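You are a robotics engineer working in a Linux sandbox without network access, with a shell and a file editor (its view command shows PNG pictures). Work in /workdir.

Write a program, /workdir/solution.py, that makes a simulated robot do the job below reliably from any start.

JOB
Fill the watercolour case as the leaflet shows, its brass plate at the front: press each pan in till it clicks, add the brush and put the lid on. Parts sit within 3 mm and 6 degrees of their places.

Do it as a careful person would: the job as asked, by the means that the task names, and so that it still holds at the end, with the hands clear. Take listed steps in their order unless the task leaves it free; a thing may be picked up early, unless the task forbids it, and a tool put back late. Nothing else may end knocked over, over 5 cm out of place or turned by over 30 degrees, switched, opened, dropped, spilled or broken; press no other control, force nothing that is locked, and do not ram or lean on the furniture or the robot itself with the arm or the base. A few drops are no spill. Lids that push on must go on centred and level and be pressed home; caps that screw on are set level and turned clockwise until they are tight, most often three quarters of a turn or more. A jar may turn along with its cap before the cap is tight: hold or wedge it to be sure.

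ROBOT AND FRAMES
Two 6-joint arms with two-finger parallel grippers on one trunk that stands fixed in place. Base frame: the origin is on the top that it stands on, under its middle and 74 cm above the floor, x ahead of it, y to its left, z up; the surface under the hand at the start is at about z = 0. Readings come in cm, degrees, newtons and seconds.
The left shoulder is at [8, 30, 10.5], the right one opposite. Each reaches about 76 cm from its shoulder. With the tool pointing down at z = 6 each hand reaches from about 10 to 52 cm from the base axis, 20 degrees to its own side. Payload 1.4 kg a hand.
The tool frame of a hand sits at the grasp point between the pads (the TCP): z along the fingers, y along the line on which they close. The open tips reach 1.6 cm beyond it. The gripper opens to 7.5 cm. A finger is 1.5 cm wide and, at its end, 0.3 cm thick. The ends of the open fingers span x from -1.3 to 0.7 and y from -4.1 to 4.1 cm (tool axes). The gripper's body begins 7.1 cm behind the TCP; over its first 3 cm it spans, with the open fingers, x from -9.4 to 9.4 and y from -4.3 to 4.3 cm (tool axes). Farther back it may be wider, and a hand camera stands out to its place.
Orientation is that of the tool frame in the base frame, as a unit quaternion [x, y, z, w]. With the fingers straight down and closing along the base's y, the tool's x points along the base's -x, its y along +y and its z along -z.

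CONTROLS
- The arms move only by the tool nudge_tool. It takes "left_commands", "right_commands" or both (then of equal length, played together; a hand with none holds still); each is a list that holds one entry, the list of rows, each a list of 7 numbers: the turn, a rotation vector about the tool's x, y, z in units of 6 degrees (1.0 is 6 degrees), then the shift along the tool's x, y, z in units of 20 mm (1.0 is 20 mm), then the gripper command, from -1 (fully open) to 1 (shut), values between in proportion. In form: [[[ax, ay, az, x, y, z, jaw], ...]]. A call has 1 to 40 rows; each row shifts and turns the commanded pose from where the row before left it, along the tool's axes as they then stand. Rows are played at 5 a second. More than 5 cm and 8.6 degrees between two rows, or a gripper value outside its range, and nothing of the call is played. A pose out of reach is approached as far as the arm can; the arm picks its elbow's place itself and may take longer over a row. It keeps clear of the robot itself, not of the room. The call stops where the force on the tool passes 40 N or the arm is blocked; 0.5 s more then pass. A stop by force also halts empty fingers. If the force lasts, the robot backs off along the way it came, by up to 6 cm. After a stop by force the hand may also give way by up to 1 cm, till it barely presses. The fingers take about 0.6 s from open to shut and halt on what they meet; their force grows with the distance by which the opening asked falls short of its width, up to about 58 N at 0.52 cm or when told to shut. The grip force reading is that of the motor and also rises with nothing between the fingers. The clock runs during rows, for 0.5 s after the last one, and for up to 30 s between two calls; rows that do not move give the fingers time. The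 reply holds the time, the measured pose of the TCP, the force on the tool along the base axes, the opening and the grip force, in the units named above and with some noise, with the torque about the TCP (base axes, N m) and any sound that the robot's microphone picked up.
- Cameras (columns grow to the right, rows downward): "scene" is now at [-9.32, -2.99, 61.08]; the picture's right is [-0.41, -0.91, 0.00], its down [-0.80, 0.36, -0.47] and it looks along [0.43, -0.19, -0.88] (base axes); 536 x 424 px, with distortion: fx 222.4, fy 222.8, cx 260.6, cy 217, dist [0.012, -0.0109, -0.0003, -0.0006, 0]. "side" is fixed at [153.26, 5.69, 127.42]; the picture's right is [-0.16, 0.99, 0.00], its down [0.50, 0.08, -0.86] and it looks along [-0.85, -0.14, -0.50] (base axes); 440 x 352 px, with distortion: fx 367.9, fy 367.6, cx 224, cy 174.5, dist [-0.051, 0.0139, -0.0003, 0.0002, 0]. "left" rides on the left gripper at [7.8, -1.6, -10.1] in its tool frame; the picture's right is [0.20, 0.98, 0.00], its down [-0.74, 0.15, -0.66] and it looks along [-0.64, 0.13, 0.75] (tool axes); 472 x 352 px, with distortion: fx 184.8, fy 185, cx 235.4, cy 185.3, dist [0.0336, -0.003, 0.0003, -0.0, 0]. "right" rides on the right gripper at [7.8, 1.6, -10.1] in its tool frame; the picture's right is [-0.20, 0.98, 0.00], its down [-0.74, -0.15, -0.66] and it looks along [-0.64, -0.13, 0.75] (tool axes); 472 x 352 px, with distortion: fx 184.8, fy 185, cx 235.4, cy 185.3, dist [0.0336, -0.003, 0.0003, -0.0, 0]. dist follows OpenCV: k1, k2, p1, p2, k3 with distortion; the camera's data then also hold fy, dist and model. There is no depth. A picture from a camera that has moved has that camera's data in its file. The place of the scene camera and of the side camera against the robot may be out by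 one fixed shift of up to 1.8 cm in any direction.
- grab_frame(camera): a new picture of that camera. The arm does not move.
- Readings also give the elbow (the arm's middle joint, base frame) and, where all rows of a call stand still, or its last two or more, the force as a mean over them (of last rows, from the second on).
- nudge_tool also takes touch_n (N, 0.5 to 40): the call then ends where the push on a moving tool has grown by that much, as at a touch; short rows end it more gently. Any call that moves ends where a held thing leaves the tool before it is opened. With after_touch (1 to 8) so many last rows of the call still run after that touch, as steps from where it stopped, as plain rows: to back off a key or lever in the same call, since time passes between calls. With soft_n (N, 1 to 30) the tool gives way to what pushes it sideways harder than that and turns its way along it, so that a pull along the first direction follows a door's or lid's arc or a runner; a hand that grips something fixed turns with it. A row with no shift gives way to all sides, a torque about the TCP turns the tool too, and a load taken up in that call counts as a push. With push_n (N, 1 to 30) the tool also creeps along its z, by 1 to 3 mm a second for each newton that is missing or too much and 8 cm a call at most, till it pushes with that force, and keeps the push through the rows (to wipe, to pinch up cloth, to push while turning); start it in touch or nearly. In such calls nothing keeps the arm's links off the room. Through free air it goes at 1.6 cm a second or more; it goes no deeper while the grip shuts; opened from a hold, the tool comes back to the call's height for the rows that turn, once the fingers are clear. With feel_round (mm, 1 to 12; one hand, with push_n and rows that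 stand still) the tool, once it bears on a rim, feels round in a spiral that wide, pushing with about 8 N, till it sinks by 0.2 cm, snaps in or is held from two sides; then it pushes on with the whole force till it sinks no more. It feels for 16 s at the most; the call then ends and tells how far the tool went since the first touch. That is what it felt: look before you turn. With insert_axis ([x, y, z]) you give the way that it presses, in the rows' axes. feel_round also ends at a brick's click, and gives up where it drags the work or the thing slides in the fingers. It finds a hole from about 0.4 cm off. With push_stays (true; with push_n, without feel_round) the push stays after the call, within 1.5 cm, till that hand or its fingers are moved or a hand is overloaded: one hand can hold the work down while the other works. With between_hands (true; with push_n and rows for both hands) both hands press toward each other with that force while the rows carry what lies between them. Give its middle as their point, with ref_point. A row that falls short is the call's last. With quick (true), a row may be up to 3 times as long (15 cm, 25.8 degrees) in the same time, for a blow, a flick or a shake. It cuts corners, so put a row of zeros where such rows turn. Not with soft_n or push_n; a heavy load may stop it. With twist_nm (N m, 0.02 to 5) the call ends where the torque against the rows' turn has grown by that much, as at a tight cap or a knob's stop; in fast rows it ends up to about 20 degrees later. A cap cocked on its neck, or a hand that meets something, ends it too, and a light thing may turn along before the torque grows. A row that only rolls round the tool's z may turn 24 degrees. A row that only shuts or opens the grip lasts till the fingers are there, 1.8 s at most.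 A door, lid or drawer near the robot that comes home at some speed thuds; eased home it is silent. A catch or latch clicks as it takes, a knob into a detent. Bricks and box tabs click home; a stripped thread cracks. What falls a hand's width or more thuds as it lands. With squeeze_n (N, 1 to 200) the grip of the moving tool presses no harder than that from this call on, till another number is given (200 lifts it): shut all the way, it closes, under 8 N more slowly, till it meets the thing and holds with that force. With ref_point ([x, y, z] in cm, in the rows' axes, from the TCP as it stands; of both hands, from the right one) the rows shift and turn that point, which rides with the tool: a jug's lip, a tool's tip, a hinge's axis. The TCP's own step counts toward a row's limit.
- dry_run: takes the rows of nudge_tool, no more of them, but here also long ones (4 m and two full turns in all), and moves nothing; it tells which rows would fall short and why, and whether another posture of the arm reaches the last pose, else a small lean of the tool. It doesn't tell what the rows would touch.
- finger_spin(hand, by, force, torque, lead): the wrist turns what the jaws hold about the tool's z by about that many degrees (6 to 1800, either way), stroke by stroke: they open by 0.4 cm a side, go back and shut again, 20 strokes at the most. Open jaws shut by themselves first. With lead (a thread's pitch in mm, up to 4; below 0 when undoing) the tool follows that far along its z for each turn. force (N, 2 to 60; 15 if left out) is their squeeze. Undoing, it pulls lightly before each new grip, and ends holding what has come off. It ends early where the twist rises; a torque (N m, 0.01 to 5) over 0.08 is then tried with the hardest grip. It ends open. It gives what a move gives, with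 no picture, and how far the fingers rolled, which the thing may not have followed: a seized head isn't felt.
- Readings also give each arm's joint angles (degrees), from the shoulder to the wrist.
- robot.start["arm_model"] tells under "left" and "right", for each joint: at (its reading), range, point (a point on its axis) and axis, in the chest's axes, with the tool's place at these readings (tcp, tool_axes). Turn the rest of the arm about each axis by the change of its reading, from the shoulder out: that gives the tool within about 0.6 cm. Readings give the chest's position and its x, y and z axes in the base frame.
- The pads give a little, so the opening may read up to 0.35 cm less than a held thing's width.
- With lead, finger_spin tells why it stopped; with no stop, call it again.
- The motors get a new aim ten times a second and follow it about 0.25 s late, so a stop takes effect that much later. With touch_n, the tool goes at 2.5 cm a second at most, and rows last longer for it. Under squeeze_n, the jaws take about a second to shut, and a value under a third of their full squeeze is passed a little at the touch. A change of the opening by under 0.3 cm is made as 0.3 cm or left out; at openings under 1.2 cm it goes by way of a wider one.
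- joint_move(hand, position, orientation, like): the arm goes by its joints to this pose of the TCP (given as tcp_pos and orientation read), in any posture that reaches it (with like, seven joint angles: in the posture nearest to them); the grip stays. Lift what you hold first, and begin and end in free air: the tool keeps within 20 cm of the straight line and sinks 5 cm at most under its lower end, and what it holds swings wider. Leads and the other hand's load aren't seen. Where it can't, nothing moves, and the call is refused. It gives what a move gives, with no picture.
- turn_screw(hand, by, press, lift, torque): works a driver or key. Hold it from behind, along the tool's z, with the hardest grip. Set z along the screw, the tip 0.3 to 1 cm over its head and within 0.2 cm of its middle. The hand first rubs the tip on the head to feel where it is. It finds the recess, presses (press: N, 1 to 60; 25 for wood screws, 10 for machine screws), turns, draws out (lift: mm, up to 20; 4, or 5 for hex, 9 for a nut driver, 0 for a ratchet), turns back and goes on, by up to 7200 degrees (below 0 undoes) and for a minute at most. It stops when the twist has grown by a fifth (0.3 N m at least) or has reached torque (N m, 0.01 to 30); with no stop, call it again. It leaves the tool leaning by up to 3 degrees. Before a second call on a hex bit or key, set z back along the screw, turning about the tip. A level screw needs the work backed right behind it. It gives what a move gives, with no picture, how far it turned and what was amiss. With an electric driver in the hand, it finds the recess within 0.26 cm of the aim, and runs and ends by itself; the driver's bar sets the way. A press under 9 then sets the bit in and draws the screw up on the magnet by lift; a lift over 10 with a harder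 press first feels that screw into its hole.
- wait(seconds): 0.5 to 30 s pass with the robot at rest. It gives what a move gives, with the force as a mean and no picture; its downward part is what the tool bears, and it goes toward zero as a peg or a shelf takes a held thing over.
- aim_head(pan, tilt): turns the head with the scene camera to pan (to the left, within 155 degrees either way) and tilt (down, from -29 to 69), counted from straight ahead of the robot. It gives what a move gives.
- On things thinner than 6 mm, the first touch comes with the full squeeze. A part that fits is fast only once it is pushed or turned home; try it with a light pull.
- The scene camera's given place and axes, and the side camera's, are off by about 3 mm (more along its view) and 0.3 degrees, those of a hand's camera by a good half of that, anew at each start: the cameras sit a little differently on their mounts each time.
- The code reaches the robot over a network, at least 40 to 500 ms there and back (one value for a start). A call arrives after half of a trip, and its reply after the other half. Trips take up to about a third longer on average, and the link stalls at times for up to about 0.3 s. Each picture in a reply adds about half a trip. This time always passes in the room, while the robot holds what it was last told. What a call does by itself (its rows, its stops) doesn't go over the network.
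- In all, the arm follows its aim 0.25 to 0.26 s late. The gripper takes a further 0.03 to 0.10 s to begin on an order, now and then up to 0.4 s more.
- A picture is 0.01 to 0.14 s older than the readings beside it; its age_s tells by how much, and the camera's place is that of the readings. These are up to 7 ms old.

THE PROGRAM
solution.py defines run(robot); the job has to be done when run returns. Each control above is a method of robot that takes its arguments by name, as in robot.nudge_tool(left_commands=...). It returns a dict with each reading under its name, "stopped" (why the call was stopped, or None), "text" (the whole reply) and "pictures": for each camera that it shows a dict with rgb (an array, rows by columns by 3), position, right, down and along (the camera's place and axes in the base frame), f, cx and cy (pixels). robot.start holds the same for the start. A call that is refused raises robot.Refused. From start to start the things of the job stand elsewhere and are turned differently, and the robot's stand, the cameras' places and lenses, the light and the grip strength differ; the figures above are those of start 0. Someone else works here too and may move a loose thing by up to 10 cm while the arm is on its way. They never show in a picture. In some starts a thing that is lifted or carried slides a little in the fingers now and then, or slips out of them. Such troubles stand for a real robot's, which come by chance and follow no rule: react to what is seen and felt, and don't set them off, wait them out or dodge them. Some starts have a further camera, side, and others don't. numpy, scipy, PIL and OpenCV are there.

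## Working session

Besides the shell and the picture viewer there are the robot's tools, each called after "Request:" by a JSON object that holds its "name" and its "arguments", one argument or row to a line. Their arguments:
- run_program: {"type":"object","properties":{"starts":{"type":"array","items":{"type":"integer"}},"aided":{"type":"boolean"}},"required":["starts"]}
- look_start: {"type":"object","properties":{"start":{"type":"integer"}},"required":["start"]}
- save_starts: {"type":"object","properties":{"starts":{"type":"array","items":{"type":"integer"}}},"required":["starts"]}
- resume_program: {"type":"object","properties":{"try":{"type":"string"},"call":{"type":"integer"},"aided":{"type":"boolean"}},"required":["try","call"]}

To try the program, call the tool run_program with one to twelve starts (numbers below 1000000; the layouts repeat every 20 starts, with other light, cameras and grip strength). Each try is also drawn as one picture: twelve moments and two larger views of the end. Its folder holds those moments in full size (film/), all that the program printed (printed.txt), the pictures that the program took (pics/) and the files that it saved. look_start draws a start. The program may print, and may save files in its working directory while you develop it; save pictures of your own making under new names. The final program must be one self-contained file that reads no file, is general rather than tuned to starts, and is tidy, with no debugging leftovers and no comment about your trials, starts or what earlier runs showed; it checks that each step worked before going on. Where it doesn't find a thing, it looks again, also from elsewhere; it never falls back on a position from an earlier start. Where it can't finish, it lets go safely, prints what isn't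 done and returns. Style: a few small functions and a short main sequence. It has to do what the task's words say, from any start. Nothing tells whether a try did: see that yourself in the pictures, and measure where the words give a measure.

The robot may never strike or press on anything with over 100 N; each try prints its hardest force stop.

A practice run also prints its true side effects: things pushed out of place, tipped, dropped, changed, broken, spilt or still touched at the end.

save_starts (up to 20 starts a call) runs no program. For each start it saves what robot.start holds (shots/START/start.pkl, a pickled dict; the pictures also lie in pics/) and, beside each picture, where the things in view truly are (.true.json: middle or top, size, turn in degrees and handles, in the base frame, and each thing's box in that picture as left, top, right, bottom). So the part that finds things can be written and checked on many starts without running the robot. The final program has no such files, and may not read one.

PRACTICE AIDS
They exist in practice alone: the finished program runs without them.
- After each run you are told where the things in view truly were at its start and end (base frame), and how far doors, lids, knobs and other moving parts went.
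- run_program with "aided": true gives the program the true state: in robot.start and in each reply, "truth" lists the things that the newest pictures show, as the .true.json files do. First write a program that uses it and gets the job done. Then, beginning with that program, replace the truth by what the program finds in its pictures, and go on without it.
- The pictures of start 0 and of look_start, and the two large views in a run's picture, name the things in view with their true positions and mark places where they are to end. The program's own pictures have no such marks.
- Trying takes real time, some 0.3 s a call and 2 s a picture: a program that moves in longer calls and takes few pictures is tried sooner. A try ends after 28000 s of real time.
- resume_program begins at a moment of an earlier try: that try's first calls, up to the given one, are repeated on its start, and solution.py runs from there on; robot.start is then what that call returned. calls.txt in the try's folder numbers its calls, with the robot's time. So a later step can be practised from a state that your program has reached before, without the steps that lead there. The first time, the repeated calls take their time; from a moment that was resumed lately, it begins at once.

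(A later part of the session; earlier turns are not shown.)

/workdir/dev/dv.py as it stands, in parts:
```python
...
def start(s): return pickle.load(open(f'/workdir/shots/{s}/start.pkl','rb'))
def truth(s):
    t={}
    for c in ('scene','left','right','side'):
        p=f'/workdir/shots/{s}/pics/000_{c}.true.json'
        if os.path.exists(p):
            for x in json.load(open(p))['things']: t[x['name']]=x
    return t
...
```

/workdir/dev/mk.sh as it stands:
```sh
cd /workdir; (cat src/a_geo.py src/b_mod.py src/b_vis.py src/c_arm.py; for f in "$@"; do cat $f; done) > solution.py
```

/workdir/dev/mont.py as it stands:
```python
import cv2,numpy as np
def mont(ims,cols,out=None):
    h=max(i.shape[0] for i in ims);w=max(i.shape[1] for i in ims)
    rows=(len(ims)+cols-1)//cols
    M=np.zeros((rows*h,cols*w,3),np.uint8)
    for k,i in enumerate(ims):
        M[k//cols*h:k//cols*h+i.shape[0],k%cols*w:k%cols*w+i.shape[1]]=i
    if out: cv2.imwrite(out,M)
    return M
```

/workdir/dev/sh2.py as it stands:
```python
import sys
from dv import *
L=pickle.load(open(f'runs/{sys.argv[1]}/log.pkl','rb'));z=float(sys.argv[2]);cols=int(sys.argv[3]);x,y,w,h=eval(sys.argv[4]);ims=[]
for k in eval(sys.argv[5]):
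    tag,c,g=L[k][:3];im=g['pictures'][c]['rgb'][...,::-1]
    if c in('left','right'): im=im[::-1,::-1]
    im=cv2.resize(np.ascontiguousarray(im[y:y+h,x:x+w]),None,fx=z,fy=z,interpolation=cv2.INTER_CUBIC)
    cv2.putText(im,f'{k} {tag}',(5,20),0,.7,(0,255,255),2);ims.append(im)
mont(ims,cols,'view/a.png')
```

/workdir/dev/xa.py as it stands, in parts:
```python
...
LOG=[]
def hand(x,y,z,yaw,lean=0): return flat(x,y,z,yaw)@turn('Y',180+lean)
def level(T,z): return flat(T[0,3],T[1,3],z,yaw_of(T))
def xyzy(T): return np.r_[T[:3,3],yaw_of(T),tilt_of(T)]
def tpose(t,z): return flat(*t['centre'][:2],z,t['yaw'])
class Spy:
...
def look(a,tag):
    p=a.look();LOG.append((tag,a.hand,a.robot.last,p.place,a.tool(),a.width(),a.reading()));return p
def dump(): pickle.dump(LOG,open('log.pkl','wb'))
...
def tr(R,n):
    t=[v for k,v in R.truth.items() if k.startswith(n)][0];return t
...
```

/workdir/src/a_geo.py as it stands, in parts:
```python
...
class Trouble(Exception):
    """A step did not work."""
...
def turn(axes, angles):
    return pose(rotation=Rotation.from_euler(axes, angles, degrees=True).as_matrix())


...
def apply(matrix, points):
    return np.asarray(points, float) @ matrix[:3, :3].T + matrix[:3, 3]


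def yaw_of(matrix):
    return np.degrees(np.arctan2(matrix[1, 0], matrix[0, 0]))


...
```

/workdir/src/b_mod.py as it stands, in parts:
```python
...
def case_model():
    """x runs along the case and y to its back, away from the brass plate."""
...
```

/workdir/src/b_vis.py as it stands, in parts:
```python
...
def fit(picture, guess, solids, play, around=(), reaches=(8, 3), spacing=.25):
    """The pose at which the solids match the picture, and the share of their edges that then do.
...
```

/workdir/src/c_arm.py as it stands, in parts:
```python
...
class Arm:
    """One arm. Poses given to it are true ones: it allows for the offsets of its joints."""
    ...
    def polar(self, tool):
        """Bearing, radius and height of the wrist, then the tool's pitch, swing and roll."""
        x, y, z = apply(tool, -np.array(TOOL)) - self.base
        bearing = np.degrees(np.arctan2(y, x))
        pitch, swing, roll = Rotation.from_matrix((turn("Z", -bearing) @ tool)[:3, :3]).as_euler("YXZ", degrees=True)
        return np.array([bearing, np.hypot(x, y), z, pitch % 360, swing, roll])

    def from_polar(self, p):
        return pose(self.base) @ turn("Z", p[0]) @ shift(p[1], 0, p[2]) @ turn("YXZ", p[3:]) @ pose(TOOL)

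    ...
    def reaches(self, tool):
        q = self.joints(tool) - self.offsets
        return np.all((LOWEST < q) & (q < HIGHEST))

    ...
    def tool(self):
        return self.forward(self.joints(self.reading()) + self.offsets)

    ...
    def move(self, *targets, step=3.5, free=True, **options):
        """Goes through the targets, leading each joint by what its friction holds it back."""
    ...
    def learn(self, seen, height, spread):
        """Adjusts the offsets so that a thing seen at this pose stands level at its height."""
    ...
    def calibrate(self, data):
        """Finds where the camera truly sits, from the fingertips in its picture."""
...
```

View /workdir/view/a.png

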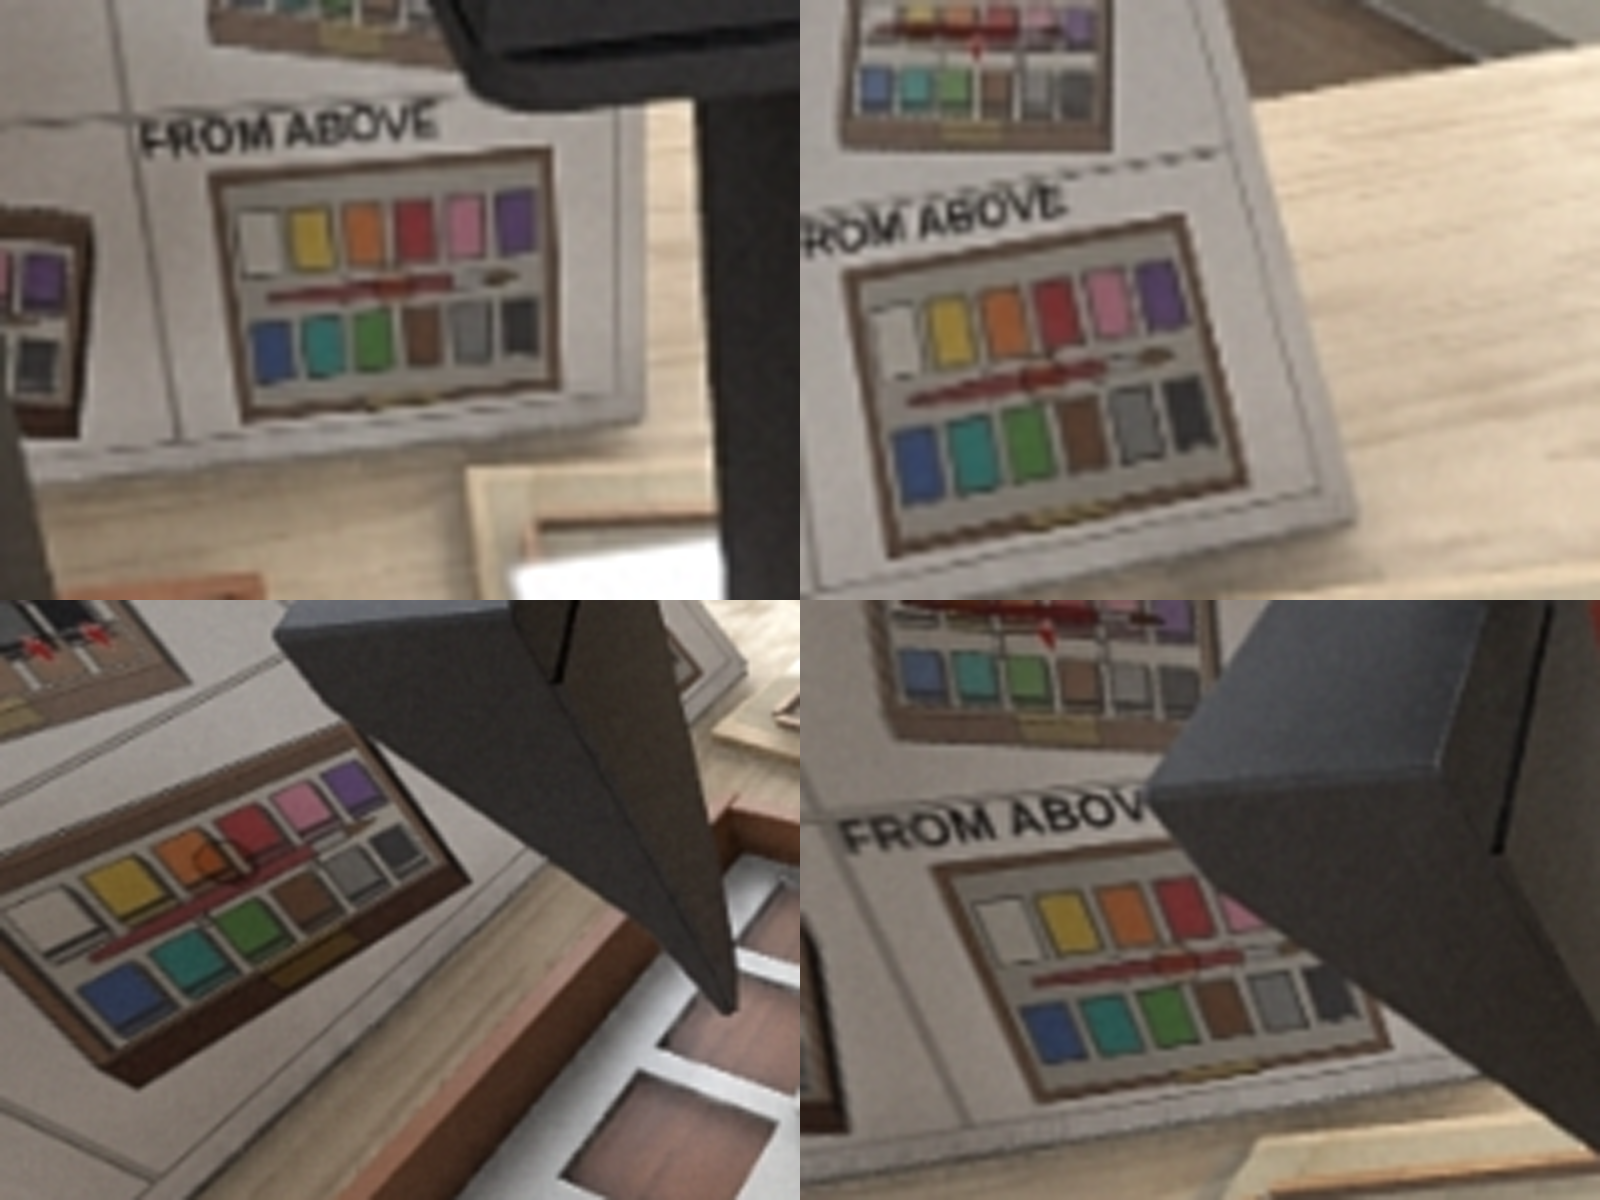

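```bash
cd /workdir && cat > dev/e8.py <<'E'
def up(a,T):
    for lean in range(0,-60,-3):
        if a.reaches(T@turn('Y',lean)): return T@turn('Y',lean)
    raise Trouble('reach')
def run(robot):
    sys.stdout=open('out.txt','w',buffering=1)
    R=Spy(robot);a=Arm(R,'right');b=Arm(R,'left');print(a.calibrate(robot.start['pictures']['right']))
    for arm,be in((b,45),(a,-80)):
        p=arm.polar(arm.tool());p[0]=be;p[1]=36;p[2]+=3;arm.move(arm.from_polar(p))
    g=R.grab_frame(camera='scene');LOG.append(('scene','scene',g))
    case=tpose(tr(R,'watercolour case'),0);CM=case_model();yaw=(yaw_of(case)+45)%180-45
    for dy in(-50,0):
        a.move(up(a,hand(*case[:2,3],9,yaw+dy)));p=look(a,'cal');T,q=fit(p,case,CM,(4,4,4,1.5,1.5,1.5),reaches=(20,8,3));T2=a.learn(T,0,(.3,.3,.1));print('cal',q,xyzy(T),xyzy(T2),a.offsets);case=level(T2,0)
    def tryl(T,tag):
        try: a.move(up(a,T));look(a,tag)
        except Trouble: print('no',tag)
    for x,y,dy,lean in((3.8,0,0,0),(-3.8,0,90,-20),(3.8,0,-90,-20),(3.8,0,90,-20),(0,-4,90,-20),(0,-4,-90,-20)):
        tryl(hand(*apply(case,[x,y,0])[:2],7.5,yaw+dy,lean),'cradle')
    a.move(up(a,hand(*case[:2,3],10,0)))
    lid=tpose(tr(R,'clear'),0)
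    for x,y,z,dy,lean in((0,0,12,0,0),(0,0,8,0,0),(0,0,8,60,0),(0,0,8,-90,0),(-5,0,8,0,-30),(0,0,8,-90,-30),(4,0,10,0,15)):
        tryl(hand(*apply(lid,[x,y,0])[:2],z,yaw_of(lid)+dy,lean),'lid')
    br=tpose(tr(R,'round'),0)@turn('Z',90)
    for x,y,z,dy,lean in((0,0,10,0,0),(0,0,6,0,0),(4,0,6,0,0),(0,0,7,-90,0),(0,2,7,-90,-30),(-4,0,7,-90,0)):
        tryl(hand(*apply(br,[x,y,0])[:2],z,yaw_of(br)+dy,lean),'brush')
    dump()
E
sh dev/mk.sh dev/xa.py dev/e8.py; python3 -c "import solution"
```

```text
(no output)
```

Request:
{"name": "run_program", "arguments": {
  "starts": [4,5,14],
  "aided": true
}}

```text
start 4: the program ran to its end; ended at 52 s after 40 calls; force stops 0; side effects: none; picture: runs/012_start4/film.png
truly, at the start (base frame, cm): watercolour case middle [28.8, -16.5, 1.9], turned -87.0 degrees; round watercolour brush middle [32.8, -57.2, 2.2], turned -87.0 degrees; clear case lid middle [32.1, -44.6, 2.7], turned 3.0 degrees; teal watercolour pan middle [26.0, 22.1, 1.9], turned -51.0 degrees; red watercolour pan middle [25.5, 15.6, 1.9], turned 105.0 degrees; black watercolour pan middle [25.4, 8.4, 1.9], turned -85.0 degrees; yellow watercolour pan middle [25.9, 2.4, 1.9], turned -85.0 degrees; brown watercolour pan middle [32.9, 21.0, 1.9], turned -85.0 degrees; blue watercolour pan middle [33.4, 15.0, 1.9], turned -85.0 degrees; white watercolour pan middle [33.9, 9.0, 1.9], turned -85.0 degrees; purple watercolour pan middle [35.7, 2.9, 1.9], turned 13.0 degrees; orange watercolour pan middle [41.4, 21.7, 1.9], turned -85.0 degrees; grey watercolour pan middle [41.9, 15.7, 1.9], turned -85.0 degrees; green watercolour pan middle [42.3, 9.7, 1.9], turned -85.0 degrees; pink watercolour pan middle [42.8, 3.7,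 1.9], turned -85.0 degrees; paint pan board middle [33.6, 12.0, 0.5], turned -85.0 degrees
truly, at the end (base frame, cm): watercolour case middle [28.8, -16.5, 1.9], turned -87.0 degrees; round watercolour brush middle [32.8, -57.2, 2.2], turned -87.0 degrees; clear case lid middle [32.1, -44.6, 2.7], turned 3.0 degrees; teal watercolour pan middle [26.0, 22.1, 1.9], turned -51.0 degrees; red watercolour pan middle [25.5, 15.6, 1.9], turned 105.0 degrees; black watercolour pan middle [25.4, 8.4, 1.9], turned -85.0 degrees; yellow watercolour pan middle [25.9, 2.4, 1.9], turned -85.0 degrees; brown watercolour pan middle [32.9, 21.0, 1.9], turned -85.0 degrees; blue watercolour pan middle [33.4, 15.0, 1.9], turned -85.0 degrees; white watercolour pan middle [33.9, 9.0, 1.9], turned -85.0 degrees; purple watercolour pan middle [35.7, 2.9, 1.9], turned 13.0 degrees; orange watercolour pan middle [41.4, 21.7, 1.9], turned -85.0 degrees; grey watercolour pan middle [41.9, 15.7, 1.9], turned -85.0 degrees; green watercolour pan middle [42.3, 9.7, 1.9], turned -85.0 degrees; pink watercolour pan middle [42.8, 3.7, 1.9], turned -85.0 degrees; lid rest board middle [32.3, -47.4, 1.1], turned -87.0 degrees

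start 5: the program ran to its end; ended at 61 s after 42 calls; force stops 0; side effects: none; picture: runs/012_start5/film.png
truly, at the start (base frame, cm): watercolour case middle [29.6, -19.4, 1.9], turned 169.0 degrees; round watercolour brush middle [28.1, -61.5, 2.2], turned -95.0 degrees; clear case lid middle [29.2, -48.9, 2.7], turned -5.0 degrees; teal watercolour pan middle [21.9, 19.6, 1.9], turned -92.0 degrees; red watercolour pan middle [21.7, 13.6, 1.9], turned -92.0 degrees; black watercolour pan middle [21.5, 7.6, 1.9], turned -92.0 degrees; yellow watercolour pan middle [21.3, 1.6, 1.9], turned -92.0 degrees; brown watercolour pan middle [30.4, 19.3, 1.9], turned -92.0 degrees; blue watercolour pan middle [30.2, 13.3, 1.9], turned -92.0 degrees; white watercolour pan middle [30.0, 7.3, 1.9], turned -92.0 degrees; purple watercolour pan middle [29.8, 1.3, 1.9], turned -92.0 degrees; orange watercolour pan middle [40.4, 19.8, 1.9], turned -3.0 degrees; grey watercolour pan middle [38.7, 13.0, 1.9], turned -92.0 degrees; green watercolour pan middle [38.5, 7.0, 1.9], turned -92.0 degrees; pink watercolour pan middle [38.3, 1.0, 1.9], turned -92.0 degrees; watercolour case leaflet middle [57.1, -20.3, 13.3], turned -90.0 degrees
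truly, at the end (base frame, cm): watercolour case middle [29.6, -19.4, 1.9], turned 169.0 degrees; round watercolour brush middle [28.1, -61.5, 2.2], turned -95.0 degrees; clear case lid middle [29.2, -48.9, 2.7], turned -5.0 degrees; teal watercolour pan middle [21.9, 19.6, 1.9], turned -92.0 degrees; red watercolour pan middle [21.7, 13.6, 1.9], turned -92.0 degrees; black watercolour pan middle [21.5, 7.6, 1.9], turned -92.0 degrees; yellow watercolour pan middle [21.3, 1.6, 1.9], turned -92.0 degrees; brown watercolour pan middle [30.4, 19.3, 1.9], turned -92.0 degrees; blue watercolour pan middle [30.2, 13.3, 1.9], turned -92.0 degrees; white watercolour pan middle [30.0, 7.3, 1.9], turned -92.0 degrees; purple watercolour pan middle [29.8, 1.3, 1.9], turned -92.0 degrees; orange watercolour pan middle [40.4, 19.8, 1.9], turned -3.0 degrees; grey watercolour pan middle [38.7, 13.0, 1.9], turned -92.0 degrees; green watercolour pan middle [38.5, 7.0, 1.9], turned -92.0 degrees; pink watercolour pan middle [38.3, 1.0, 1.9], turned -92.0 degrees; lid rest board middle [29.0, -51.7, 1.1], turned -95.0 degrees

start 14: the program ran to its end; ended at 54 s after 40 calls; force stops 0; side effects: none; picture: runs/012_start14/film.png
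truly, at the start (base frame, cm): watercolour case middle [25.7, -26.0, 1.9], turned -96.0 degrees; round watercolour brush middle [19.3, -64.0, 2.2], turned -94.0 degrees; clear case lid middle [20.2, -51.3, 2.7], turned -4.0 degrees; teal watercolour pan middle [16.0, 12.7, 1.9], turned -88.0 degrees; red watercolour pan middle [16.2, 6.7, 1.9], turned -88.0 degrees; black watercolour pan middle [16.4, 0.7, 1.9], turned -88.0 degrees; yellow watercolour pan middle [16.7, -5.3, 1.9], turned -88.0 degrees; brown watercolour pan middle [24.5, 13.0, 1.9], turned -88.0 degrees; blue watercolour pan middle [23.8, 6.2, 1.9], turned 1.0 degrees; white watercolour pan middle [24.9, 1.1, 1.9], turned -88.0 degrees; purple watercolour pan middle [25.2, -4.9, 1.9], turned -88.0 degrees; orange watercolour pan middle [32.9, 13.4, 1.9], turned -88.0 degrees; grey watercolour pan middle [33.2, 7.4, 1.9], turned -88.0 degrees; green watercolour pan middle [33.4, 1.4, 1.9], turned -88.0 degrees; pink watercolour pan middle [33.7, -4.6, 1.9], turned -88.0 degrees; watercolour case leaflet middle [51.4, -23.4, 13.3], turned -88.0 degrees
truly, at the end (base frame, cm): watercolour case middle [21.6, -22.8, 1.9], turned -95.0 degrees; round watercolour brush middle [19.3, -64.0, 2.2], turned -94.0 degrees; clear case lid middle [18.8, -52.4, 2.7], turned -4.0 degrees; teal watercolour pan middle [16.0, 12.7, 1.9], turned -88.0 degrees; red watercolour pan middle [16.2, 6.7, 1.9], turned -88.0 degrees; black watercolour pan middle [16.4, 0.7, 1.9], turned -88.0 degrees; yellow watercolour pan middle [16.7, -5.3, 1.9], turned -88.0 degrees; brown watercolour pan middle [24.5, 13.0, 1.9], turned -88.0 degrees; blue watercolour pan middle [23.8, 6.2, 1.9], turned 1.0 degrees; white watercolour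 pan middle [24.9, 1.1, 1.9], turned -88.0 degrees; purple watercolour pan middle [25.2, -4.9, 1.9], turned -88.0 degrees; orange watercolour pan middle [32.9, 13.4, 1.9], turned -88.0 degrees; grey watercolour pan middle [33.2, 7.4, 1.9], turned -88.0 degrees; green watercolour pan middle [33.4, 1.4, 1.9], turned -88.0 degrees; pink watercolour pan middle [33.7, -4.6, 1.9], turned -88.0 degrees; lid rest board middle [20.0, -54.2, 1.1], turned -94.0 degrees
```

```bash
cd /workdir; cat runs/012*/out.txt; grep -v "None \[\]" runs/012*/trace.txt; python3 - <<'E'
import pickle
for s in(4,5,14):
    L=pickle.load(open(f'/workdir/runs/012_start{s}/log.pkl','rb'));print([(i,l[0]) for i,l in enumerate(L)])
E
python3 dev/sh2.py 012_start4 1 4 "(0,0,472,352)" "range(3,len(L))"
```

```text
True
cal 0.1354228267297457 [ 25.82 -27.14  -0.06 -98.64   1.29] [ 25.53 -26.92  -0.   -99.04   0.05] [-0.43  0.52 -0.55  0.79 -0.98 -0.02]
cal 0.2026726057906459 [ 24.87 -26.78  -0.27 -99.26   1.27] [ 25.03 -26.91  -0.12 -98.74   0.6 ] [-0.11  1.03 -1.18  1.19 -0.36 -0.21]
no cradle
no cradle
no cradle
True
cal 0.820995145631068 [ 28.21 -16.64  -0.15 -90.19   2.99] [ 28.95 -16.92   0.03 -89.28   0.1 ] [ 1.1  -0.83  0.41 -0.97  2.56  0.19]
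cal 0.8793745346239762 [ 28.85 -17.04   0.02 -89.18   0.25] [ 28.88 -17.04   0.02 -89.06   0.12] [ 1.15 -0.91  0.53 -1.09  2.65  0.12]
no cradle
no cradle
no cradle
True
cal 0.9051312649164678 [ 29.2  -19.27   0.05 168.71   2.83] [ 29.81 -19.7    0.03 169.48   0.1 ] [ 0.95 -0.98  0.57 -1.23  2.19  0.09]
cal 0.9238385376999239 [ 29.7  -19.68   0.11 169.74   0.28] [ 29.77 -19.63   0.05 169.89   0.13] [ 0.97 -0.94  0.64 -1.48  2.13 -0.04]
no cradle
no cradle
runs/012_start14/trace.txt:1 t1.3 left n10 {} p[39.23, 27.92, 13.03] F[0.3, -0.9, -0.3] g7.5 stopped in row 4 (left hand): the arm was blocked (forearm on something outside); the commanded pose is now the measured one ['the left forearm leant on something, up to 25 N', 'stops so far: 1', 'stopped in row 4 (left hand): the arm was blocked (forearm on something outside); the commanded pose is now the measured one']
runs/012_start14/trace.txt:2 t4.7 right n14 {} p[11.54, -60.43, 14.76] F[0.4, 0.3, -1.7] g7.5 None ['the left forearm leant on something, up to 5 N', 'stops so far: 1']
runs/012_start14/trace.txt:4 t9.0 right n17 {} p[25.85, -25.87, 9.05] F[2.8, 0.7, 2.0] g7.5 None ['the left forearm leant on something, up to 5 N', 'stops so far: 1']
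runs/012_start14/trace.txt:6 t11.6 right n8 {} p[25.61, -26.95, 9.06] F[4.4, -0.1, 1.8] g7.5 None ['stops so far: 1']
runs/012_start14/trace.txt:8 t13.1 right n2 {} p[24.57, -30.67, 7.34] F[0.8, 1.1, 1.8] g7.5 None ['the left forearm leant on something, up to 5 N', 'stops so far: 1']
runs/012_start14/trace.txt:10 t16.1 right n14 {} p[23.59, -31.18, 7.19] F[3.1, -0.1, 2.0] g7.5 None ["right hand out of reach, approached as far as the arm can: row 11 (row 11: the arm would meet the robot's body; short by 0.1 cm and 4.0 degrees)", 'stops so far: 1']
runs/012_start14/trace.txt:12 t17.1 right n4 {} p[23.62, -31.18, 7.19] F[2.3, -0.1, 1.5] g7.5 None ["right hand out of reach, approached as far as the arm can: row 1 (row 1: the arm would meet the robot's body; short by 1.7 cm and 6.0 degrees)", 'stops so far: 1']
runs/012_start14/trace.txt:14 t18.8 right n4 {} p[21.99, -26.12, 9.18] F[-2.8, -1.4, -2.3] g7.5 None ['the left forearm leant on something, up to 5 N', 'stops so far: 1']
runs/012_start14/trace.txt:15 t21.2 right n9 {} p[40.38, -44.85, 17.91] F[-6.6, 1.9, -4.3] g7.5 None ['the left forearm leant on something, up to 5 N', 'stops so far: 1']
runs/012_start14/trace.txt:17 t23.7 right n8 {} p[23.54, -51.98, 5.53] F[3.4, -2.6, 0.7] g7.5 None ['stops so far: 1']
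runs/012_start14/trace.txt:19 t26.3 right n9 {} p[20.37, -52.38, 5.39] F[3.8, -1.9, 0.9] g7.5 None ['stops so far: 1']
runs/012_start14/trace.txt:21 t31.6 right n22 {} p[25.12, -47.45, 11.04] F[-1.1, 1.4, -0.6] g7.5 None ['stops so far: 1']
runs/012_start14/trace.txt:23 t35.5 right n14 {} p[20.51, -47.25, 6.3] F[-13.7, 15.6, 33.6] g7.34 None ['the left forearm leant on something, up to 6 N', 'stops so far: 1']
runs/012_start14/trace.txt:25 t39.1 right n14 {} p[16.89, -53.02, 5.91] F[-1.0, 2.7, -0.2] g7.5 None ['stops so far: 1']
runs/012_start14/trace.txt:27 t42.2 right n13 {} p[17.17, -51.07, 15.99] F[-2.2, 2.4, -1.8] g7.5 None ['right hand out of reach, approached as far as the arm can: row 11 (row 11: joint 4 at its end (1 is at the shoulder); short by 1.1 cm and 5.0 degrees)', 'stops so far: 1']
runs/012_start14/trace.txt:29 t44.0 right n5 {} p[19.85, -64.05, 17.69] F[-2.0, 6.1, -4.1] g7.5 None ['the left forearm leant on something, up to 5 N', 'stops so far: 1']
runs/012_start14/trace.txt:31 t45.6 right n4 {} p[17.6, -63.87, 8.4] F[-1.0, 1.2, 1.5] g7.5 None ['stops so far: 1']
runs/012_start14/trace.txt:33 t46.9 right n2 {} p[20.15, -66.65, 7.79] F[-4.2, 6.8, -1.2] g7.5 None ['stops so far: 1']
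runs/012_start14/trace.txt:35 t50.3 right n13 {} p[22.03, -61.93, 6.0] F[1.2, -3.6, 0.3] g7.5 None ['the left forearm leant on something, up to 4 N', 'stops so far: 1']
runs/012_start14/trace.txt:37 t52.1 right n5 {} p[20.04, -61.27, 3.99] F[-0.8, 8.6, 22.1] g7.5 None ['the left forearm leant on something, up to 6 N', 'stops so far: 1']
runs/012_start14/trace.txt:39 t54.0 right n5 {} p[18.23, -62.07, 10.84] F[-1.0, 4.7, -3.2] g7.5 None ['the left forearm leant on something, up to 6 N', 'stops so far: 1']
runs/012_start4/trace.txt:1 t2.1 left n8 {} p[38.01, 36.73, 13.32] F[-0.3, -2.4, -0.6] g7.5 stopped in row 8 (left hand): the arm was blocked (forearm on something outside); the commanded pose is now the measured one ['the left forearm leant on something, up to 44 N', 'hardest press of base, trunk or arm so far: 44 N', 'stops so far: 1', 'stopped in row 8 (left hand): the arm was blocked (forearm on something outside); the commanded pose is now the measured one']
runs/012_start4/trace.txt:2 t5.5 right n14 {} p[11.65, -60.5, 14.73] F[0.9, -2.0, -0.4] g7.5 None ['hardest press of base, trunk or arm so far: 44 N', 'stops so far: 1']
runs/012_start4/trace.txt:4 t9.8 right n18 {} p[28.8, -16.47, 9.04] F[-0.2, -2.0, -0.4] g7.5 None ['hardest press of base, trunk or arm so far: 44 N', 'stops so far: 1']
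runs/012_start4/trace.txt:6 t12.1 right n7 {} p[28.63, -16.86, 8.89] F[2.5, 1.4, 0.4] g7.5 None ['hardest press of base, trunk or arm so far: 44 N', 'stops so far: 1']
runs/012_start4/trace.txt:8 t13.3 right n2 {} p[28.54, -20.7, 7.16] F[2.4, 2.1, 0.9] g7.5 None ['hardest press of base, trunk or arm so far: 44 N', 'stops so far: 1']
runs/012_start4/trace.txt:10 t16.9 right n14 {} p[28.5, -20.77, 7.36] F[2.5, 1.9, 0.9] g7.5 None ['hardest press of base, trunk or arm so far: 44 N', 'stops so far: 1']
runs/012_start4/trace.txt:12 t18.0 right n2 {} p[24.51, -16.96, 7.43] F[4.0, -0.2, 2.3] g7.5 None ['hardest press of base, trunk or arm so far: 44 N', 'stops so far: 1']
runs/012_start4/trace.txt:14 t19.3 right n3 {} p[28.55, -17.19, 9.76] F[-3.5, 1.0, -2.6] g7.5 None ['hardest press of base, trunk or arm so far: 44 N', 'stops so far: 1']
runs/012_start4/trace.txt:15 t21.6 right n9 {} p[32.21, -44.51, 11.67] F[-3.2, 2.9, -2.7] g7.5 None ['hardest press of base, trunk or arm so far: 44 N', 'stops so far: 1']
runs/012_start4/trace.txt:17 t22.8 right n2 {} p[31.92, -44.37, 7.82] F[2.3, -0.4, 1.3] g7.5 None ['hardest press of base, trunk or arm so far: 44 N', 'stops so far: 1']
runs/012_start4/trace.txt:19 t25.3 right n9 {} p[31.9, -44.19, 7.63] F[3.3, -2.0, 0.4] g7.5 None ['hardest press of base, trunk or arm so far: 44 N', 'stops so far: 1']
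runs/012_start4/trace.txt:21 t30.4 right n22 {} p[32.01, -44.28, 8.04] F[-1.4, -0.1, 0.4] g7.5 None ['hardest press of base, trunk or arm so far: 44 N', 'stops so far: 1']
runs/012_start4/trace.txt:23 t34.2 right n15 {} p[27.12, -44.52, 8.01] F[3.2, -1.7, 1.7] g7.5 None ['hardest press of base, trunk or arm so far: 44 N', 'stops so far: 1']
runs/012_start4/trace.txt:25 t37.7 right n14 {} p[31.74, -44.36, 7.45] F[-3.0, -0.6, -1.7] g7.5 None ['hardest press of base, trunk or arm so far: 44 N', 'stops so far: 1']
runs/012_start4/trace.txt:27 t41.2 right n14 {} p[35.87, -44.15, 9.75] F[-4.3, 2.6, -1.9] g7.5 None ['hardest press of base, trunk or arm so far: 44 N', 'stops so far: 1']
runs/012_start4/trace.txt:29 t42.7 right n4 {} p[32.79, -57.24, 9.59] F[1.1, -0.3, -0.6] g7.5 None ['hardest press of base, trunk or arm so far: 44 N', 'stops so far: 1']
runs/012_start4/trace.txt:31 t44.0 right n2 {} p[32.36, -56.69, 5.19] F[5.4, -5.5, 1.5] g7.5 None ['hardest press of base, trunk or arm so far: 44 N', 'stops so far: 1']
runs/012_start4/trace.txt:33 t45.2 right n2 {} p[36.46, -56.8, 5.96] F[-5.9, 3.9, -1.6] g7.5 None ['hardest press of base, trunk or arm so far: 44 N', 'stops so far: 1']
runs/012_start4/trace.txt:35 t48.5 right n13 {} p[32.72, -57.1, 6.43] F[0.7, -0.7, -0.4] g7.5 None ['hardest press of base, trunk or arm so far: 44 N', 'stops so far: 1']
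runs/012_start4/trace.txt:37 t50.2 right n5 {} p[32.49, -55.02, 6.7] F[3.1, -3.3, 0.9] g7.5 None ['hardest press of base, trunk or arm so far: 44 N', 'stops so far: 1']
runs/012_start4/trace.txt:39 t51.9 right n5 {} p[28.75, -57.17, 6.92] F[-2.6, 5.5, -2.4] g7.5 None ['hardest press of base, trunk or arm so far: 44 N', 'stops so far: 1']
runs/012_start5/trace.txt:1 t1.7 left n8 {} p[39.27, 34.19, 12.06] F[4.7, -2.1, 0.6] g7.49 stopped in row 6 (left hand): the arm was blocked (forearm on something outside); the commanded pose is now the measured one ['the left forearm leant on something, up to 46 N', 'hardest press of base, trunk or arm so far: 45 N', 'stops so far: 1', 'stopped in row 6 (left hand): the arm was blocked (forearm on something outside); the commanded pose is now the measured one']
runs/012_start5/trace.txt:2 t5.4 right n14 {} p[11.57, -60.19, 14.55] F[1.1, -3.6, 0.9] g7.49 None ['the left forearm leant on something, up to 6 N', 'hardest press of base, trunk or arm so far: 45 N', 'stops so far: 1']
runs/012_start5/trace.txt:4 t9.8 right n17 {} p[30.16, -19.17, 9.63] F[0.5, 0.7, 0.7] g7.49 None ['the left forearm leant on something, up to 6 N', 'hardest press of base, trunk or arm so far: 45 N', 'stops so far: 1']
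runs/012_start5/trace.txt:6 t12.5 right n8 {} p[29.5, -19.73, 8.93] F[-1.8, -1.8, -0.8] g7.49 None ['the left forearm leant on something, up to 6 N', 'hardest press of base, trunk or arm so far: 45 N', 'stops so far: 1']
runs/012_start5/trace.txt:8 t13.9 right n2 {} p[25.77, -18.81, 7.64] F[2.2, 0.0, 0.9] g7.49 None ['the left forearm leant on something, up to 7 N', 'hardest press of base, trunk or arm so far: 45 N', 'stops so far: 1']
runs/012_start5/trace.txt:10 t17.7 right n14 {} p[32.95, -20.3, 7.22] F[-4.3, 0.4, -1.6] g7.49 None ['the left forearm leant on something, up to 6 N', 'hardest press of base, trunk or arm so far: 45 N', 'stops so far: 1']
runs/012_start5/trace.txt:12 t19.3 right n3 {} p[25.67, -18.92, 7.49] F[2.5, -0.8, 0.2] g7.49 None ['the left forearm leant on something, up to 7 N', 'hardest press of base, trunk or arm so far: 45 N', 'stops so far: 1']
runs/012_start5/trace.txt:14 t20.8 right n2 {} p[30.04, -15.53, 7.54] F[1.5, -1.0, 0.7] g7.49 None ['the left forearm leant on something, up to 7 N', 'hardest press of base, trunk or arm so far: 45 N', 'stops so far: 1']
runs/012_start5/trace.txt:16 t24.2 right n12 {} p[29.46, -19.56, 9.88] F[-1.9, -0.1, -1.6] g7.49 None ['the left forearm leant on something, up to 7 N', 'hardest press of base, trunk or arm so far: 45 N', 'stops so far: 1']
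runs/012_start5/trace.txt:17 t26.9 right n10 {} p[29.03, -48.44, 11.82] F[-2.6, 3.0, -2.0] g7.49 None ['the left forearm leant on something, up to 6 N', 'hardest press of base, trunk or arm so far: 45 N', 'stops so far: 1']
runs/012_start5/trace.txt:19 t28.5 right n2 {} p[28.87, -48.75, 8.0] F[1.6, -0.4, 1.1] g7.49 None ['the left forearm leant on something, up to 5 N', 'hardest press of base, trunk or arm so far: 45 N', 'stops so far: 1']
runs/012_start5/trace.txt:21 t31.4 right n9 {} p[28.89, -48.5, 7.5] F[-0.8, -2.1, 0.2] g7.49 None ['the left forearm leant on something, up to 5 N', 'hardest press of base, trunk or arm so far: 45 N', 'stops so far: 1']
runs/012_start5/trace.txt:23 t36.8 right n22 {} p[29.06, -48.63, 8.04] F[-3.0, 5.4, -1.5] g7.49 None ['the left forearm leant on something, up to 5 N', 'hardest press of base, trunk or arm so far: 45 N', 'stops so far: 1']
runs/012_start5/trace.txt:25 t40.9 right n15 {} p[24.12, -48.23, 7.91] F[2.2, -1.3, 2.5] g7.49 None ['the left forearm leant on something, up to 5 N', 'hardest press of base, trunk or arm so far: 45 N', 'stops so far: 1']
runs/012_start5/trace.txt:27 t44.7 right n14 {} p[29.0, -48.58, 7.63] F[-3.2, 0.5, -1.5] g7.49 None ['the left forearm leant on something, up to 5 N', 'hardest press of base, trunk or arm so far: 45 N', 'stops so far: 1']
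runs/012_start5/trace.txt:29 t48.4 right n14 {} p[32.88, -48.96, 9.81] F[-5.9, 2.6, -0.9] g7.49 None ['the left forearm leant on something, up to 5 N', 'hardest press of base, trunk or arm so far: 45 N', 'stops so far: 1']
runs/012_start5/trace.txt:31 t50.2 right n4 {} p[27.64, -61.2, 9.73] F[-4.0, 5.5, -3.1] g7.49 None ['the left forearm leant on something, up to 5 N', 'hardest press of base, trunk or arm so far: 45 N', 'stops so far: 1']
runs/012_start5/trace.txt:33 t51.5 right n2 {} p[27.94, -61.28, 5.74] F[1.4, -2.3, 1.7] g7.49 None ['the left forearm leant on something, up to 5 N', 'hardest press of base, trunk or arm so far: 45 N', 'stops so far: 1']
runs/012_start5/trace.txt:35 t52.9 right n2 {} p[31.56, -61.35, 5.56] F[-6.1, 5.8, -1.5] g7.49 None ['the left forearm leant on something, up to 4 N', 'hardest press of base, trunk or arm so far: 45 N', 'stops so far: 1']
runs/012_start5/trace.txt:37 t56.5 right n13 {} p[28.07, -61.4, 6.33] F[3.0, -3.5, -0.7] g7.49 None ['the left forearm leant on something, up to 5 N', 'hardest press of base, trunk or arm so far: 45 N', 'stops so far: 1']
runs/012_start5/trace.txt:39 t58.4 right n5 {} p[28.01, -59.1, 6.68] F[2.1, -2.3, 1.0] g7.49 None ['the left forearm leant on something, up to 5 N', 'hardest press of base, trunk or arm so far: 45 N', 'stops so far: 1']
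runs/012_start5/trace.txt:41 t60.4 right n5 {} p[24.01, -60.77, 7.02] F[-2.3, 7.1, -1.3] g7.49 None ['the left forearm leant on something, up to 5 N', 'hardest press of base, trunk or arm so far: 45 N', 'stops so far: 1']
[(0, 'scene'), (1, 'cal'), (2, 'cal'), (3, 'cradle'), (4, 'cradle'), (5, 'cradle'), (6, 'lid'), (7, 'lid'), (8, 'lid'), (9, 'lid'), (10, 'lid'), (11, 'lid'), (12, 'lid'), (13, 'brush'), (14, 'brush'), (15, 'brush'), (16, 'brush'), (17, 'brush'), (18, 'brush')]
[(0, 'scene'), (1, 'cal'), (2, 'cal'), (3, 'cradle'), (4, 'cradle'), (5, 'cradle'), (6, 'cradle'), (7, 'lid'), (8, 'lid'), (9, 'lid'), (10, 'lid'), (11, 'lid'), (12, 'lid'), (13, 'lid'), (14, 'brush'), (15, 'brush'), (16, 'brush'), (17, 'brush'), (18, 'brush'), (19, 'brush')]
[(0, 'scene'), (1, 'cal'), (2, 'cal'), (3, 'cradle'), (4, 'cradle'), (5, 'cradle'), (6, 'lid'), (7, 'lid'), (8, 'lid'), (9, 'lid'), (10, 'lid'), (11, 'lid'), (12, 'lid'), (13, 'brush'), (14, 'brush'), (15, 'brush'), (16, 'brush'), (17, 'brush'), (18, 'brush')]
```

View /workdir/view/a.png

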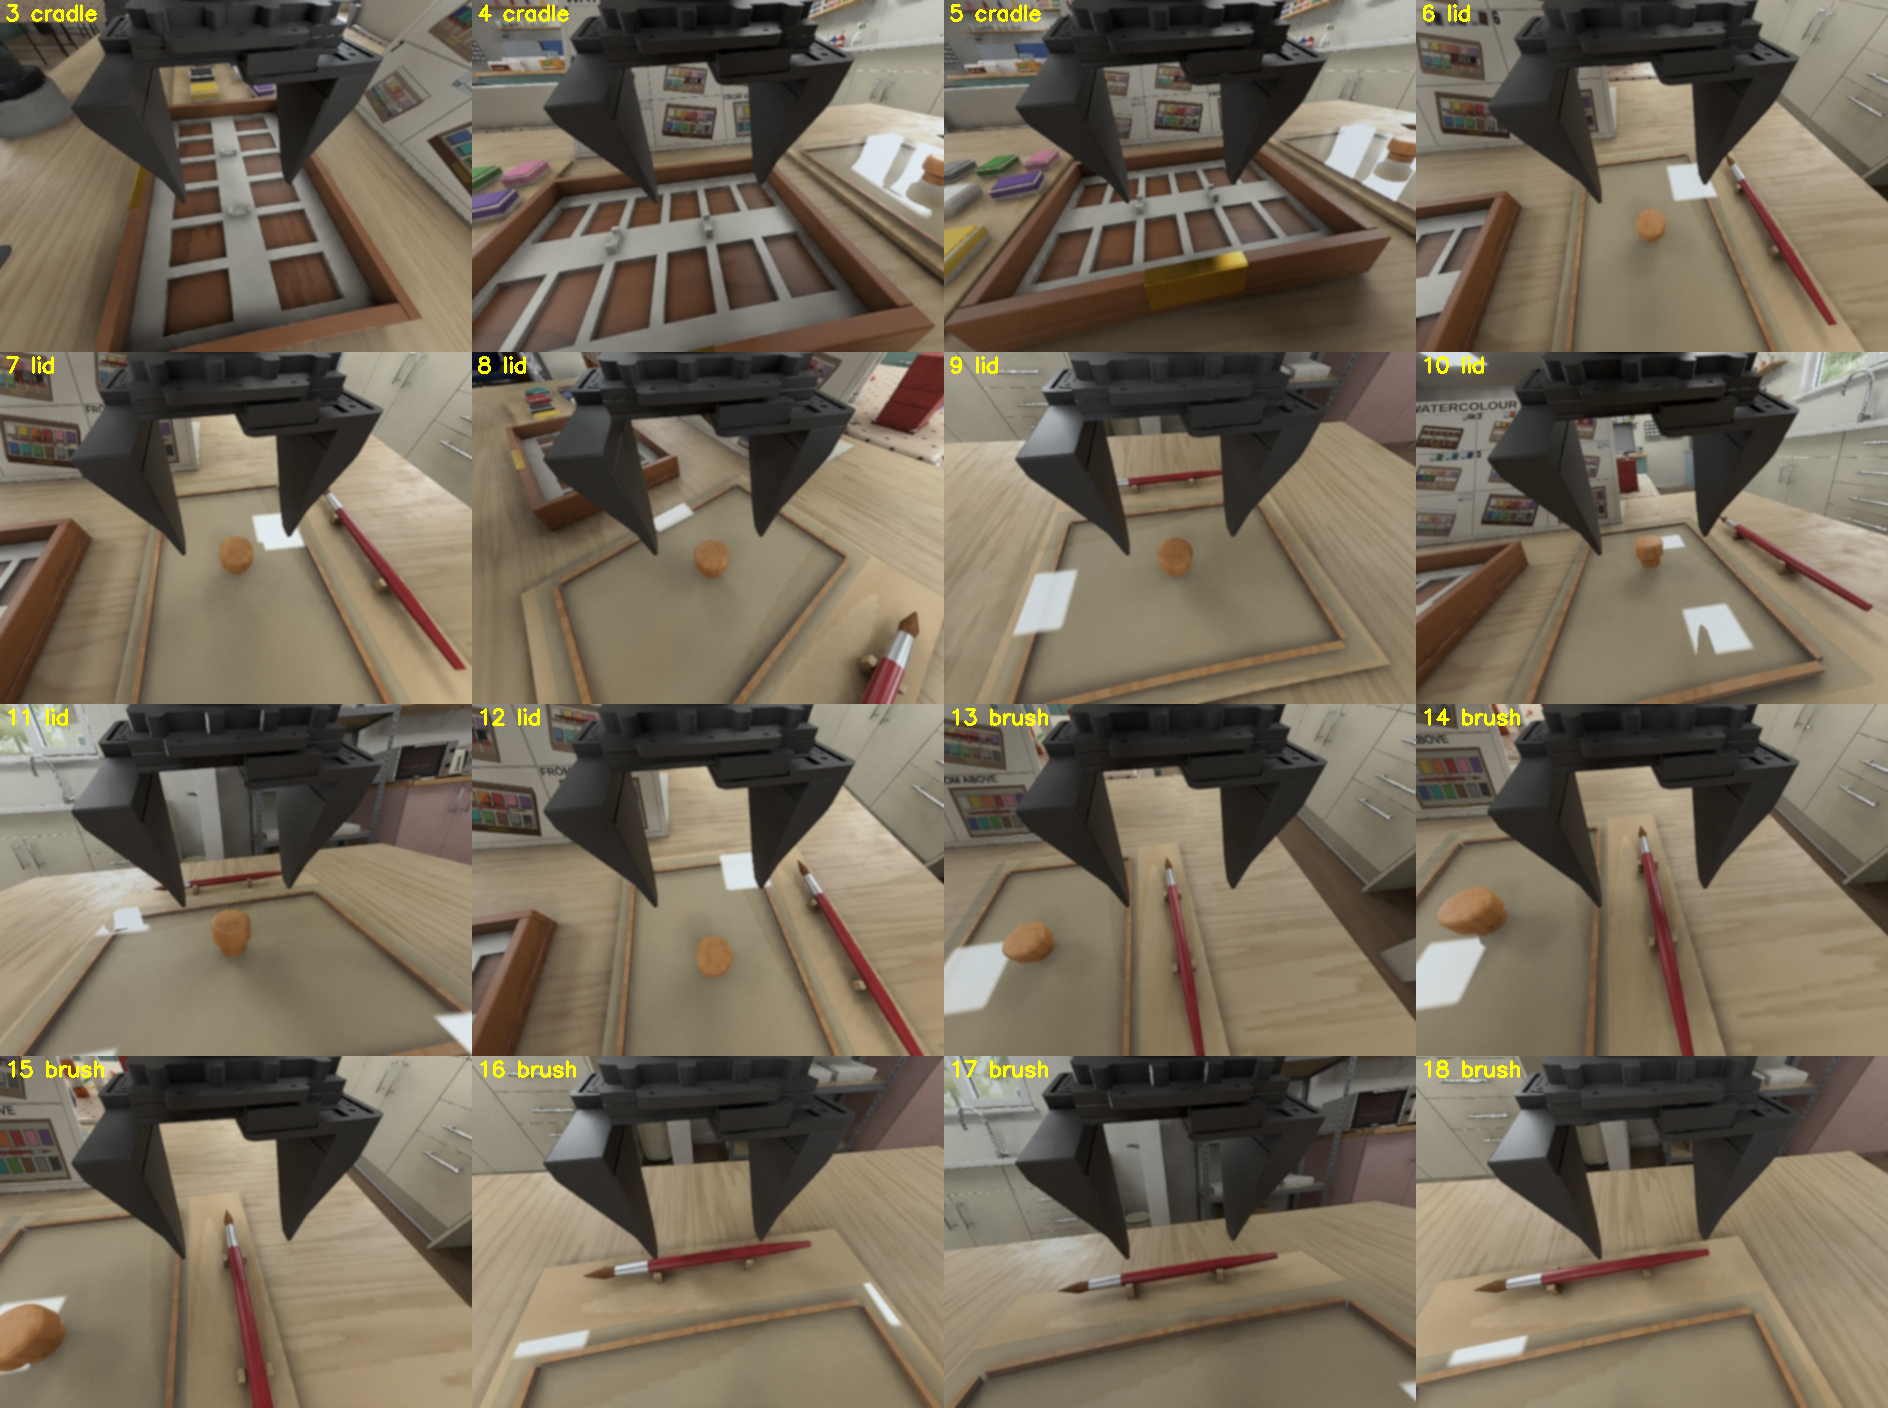

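```bash
cd /workdir && cat > dev/t10.py <<'E'
from dv import *
ims=[]
for s in range(20):
    t=truth(s);st=start(s);g=lambda n:[v for k,v in t.items() if k.startswith(n)]
    c=g('watercolour case')[0];c=t['watercolour case'];P=np.array([v['centre'] for k,v in t.items() if k.endswith(' pan')])
    f=lambda v:'%5.1f %5.1f %4.0f'%(*v[0]['centre'][:2],v[0]['yaw']) if v else '-'*16
    print('%2d'%s,'case',f([c]),'| lid',f(g('clear')),'| br',f(g('round')),'| pans x %.0f..%.0f y %.1f..%.0f'%(P[:,0].min(),P[:,0].max(),P[:,1].min(),P[:,1].max()),'| leaf',f(g('watercolour case l')),'L',np.array(st['left_tcp_pos']).round(),'side' in st['pictures'])
    if s in(4,5,14,0,7,18):
        im=st['pictures']['scene']['rgb'][...,::-1].copy();cv2.putText(im,str(s),(5,25),0,.8,(0,255,255),2);ims.append(im)
        if 'side' in st['pictures']: ims.append(st['pictures']['side']['rgb'][...,::-1])
mont(ims,4,'view/a.png')
E
python3 dev/t10.py
```

```text
 0 case  27.8 -17.2   -4 | lid  30.9 -45.4   15 | br  34.2 -57.7  -75 | pans x 26..43 y 3.2..21 | leaf ---------------- L [40. 30. 11.] True
 1 case  26.1 -25.3  168 | lid  26.2 -55.6   -6 | br  25.0 -68.2  -96 | pans x 21..39 y -3.2..16 | leaf  56.5 -24.9  -89 L [39. 22. 12.] True
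 2 case  35.0 -15.5  -92 | lid  33.8 -41.9   -7 | br  32.1 -54.5  -97 | pans x 25..43 y 6.5..25 | leaf ---------------- L [40. 30. 11.] True
 3 case  36.3 -19.5  -99 | lid  31.8 -48.0    8 | br  33.4 -60.5  -82 | pans x 27..44 y -1.1..18 | leaf  61.6 -20.8  -88 L [40. 30. 11.] True
 4 case  28.8 -16.5  -87 | lid  32.1 -44.6    3 | br  32.8 -57.2  -87 | pans x 25..43 y 2.4..22 | leaf ---------------- L [39. 30. 11.] True
 5 case  29.6 -19.4  169 | lid  29.2 -48.9   -5 | br  28.1 -61.5  -95 | pans x 21..40 y 1.0..20 | leaf  57.1 -20.3  -90 L [40. 30. 11.] True
 6 case  30.0 -18.3  -90 | lid  26.7 -43.4   -5 | br  25.5 -56.0  -95 | pans x 21..39 y 1.1..20 | leaf  56.9 -15.6  -90 L [40. 30. 11.] True
 7 case  30.3 -16.6  -93 | lid  29.9 -45.4   13 | br  32.7 -57.8  -77 | pans x 25..44 y 2.1..22 | leaf ---------------- L [39. 30. 12.] True
 8 case  32.6 -23.0  -90 | lid  32.4 -53.5    5 | br  33.6 -66.1  -85 | pans x 26..43 y -3.5..15 | leaf  60.5 -28.1  -91 L [39. 22. 13.] True
 9 case  29.1 -19.9  -98 | lid  25.1 -48.6  -10 | br  23.2 -59.6 -102 | pans x 22..40 y -1.9..18 | leaf  55.9 -19.4  -90 L [40. 30. 11.] True
10 case  31.8 -16.6  -94 | lid  30.9 -42.5   -1 | br  30.8 -55.2  -91 | pans x 26..43 y 5.9..24 | leaf ---------------- L [40. 30. 11.] True
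11 case  30.4 -13.5 -163 | lid  31.2 -42.2  -22 | br  26.5 -53.9 -112 | pans x 27..44 y 4.5..24 | leaf ---------------- L [40. 29. 11.] True
12 case  28.8 -27.9   10 | lid  33.7 -54.6    7 | br  35.3 -67.1  -83 | pans x 25..43 y -6.7..14 | leaf  61.7 -23.5  -88 L [39. 22. 12.] True
13 case  27.5 -20.3 -164 | lid  33.8 -44.4    0 | br  33.9 -57.1  -90 | pans x 27..44 y 1.0..19 | leaf  59.6 -25.8  -91 L [40. 30. 11.] True
14 case  25.7 -26.0  -96 | lid  20.2 -51.3   -4 | br  19.3 -64.0  -94 | pans x 16..34 y -5.3..13 | leaf  51.4 -23.4  -88 L [39. 22. 13.] True
15 case  30.0 -19.2 -158 | lid  33.0 -46.6  -15 | br  29.8 -58.9 -105 | pans x 25..42 y -1.7..18 | leaf  60.7 -17.5  -91 L [40. 29. 11.] True
16 case  22.9 -20.1  -98 | lid  22.1 -49.2  -18 | br  18.3 -61.3 -108 | pans x 15..34 y -0.4..20 | leaf  50.7 -20.0  -90 L [40. 30. 11.] True
17 case  29.4 -26.9  178 | lid  33.5 -50.3  -11 | br  31.0 -62.7 -101 | pans x 26..43 y -6.0..14 | leaf ---------------- L [39. 22. 13.] True
18 case  29.1  -9.7  -91 | lid  32.7 -35.6    6 | br  34.0 -48.2  -84 | pans x 25..42 y 11.0..30 | leaf ---------------- L [40. 29. 12.] True
19 case  33.4 -20.2  -79 | lid  30.1 -46.3   -4 | br  29.2 -58.9  -94 | pans x 22..43 y 1.2..22 | leaf ---------------- L [40. 30. 11.] True
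```

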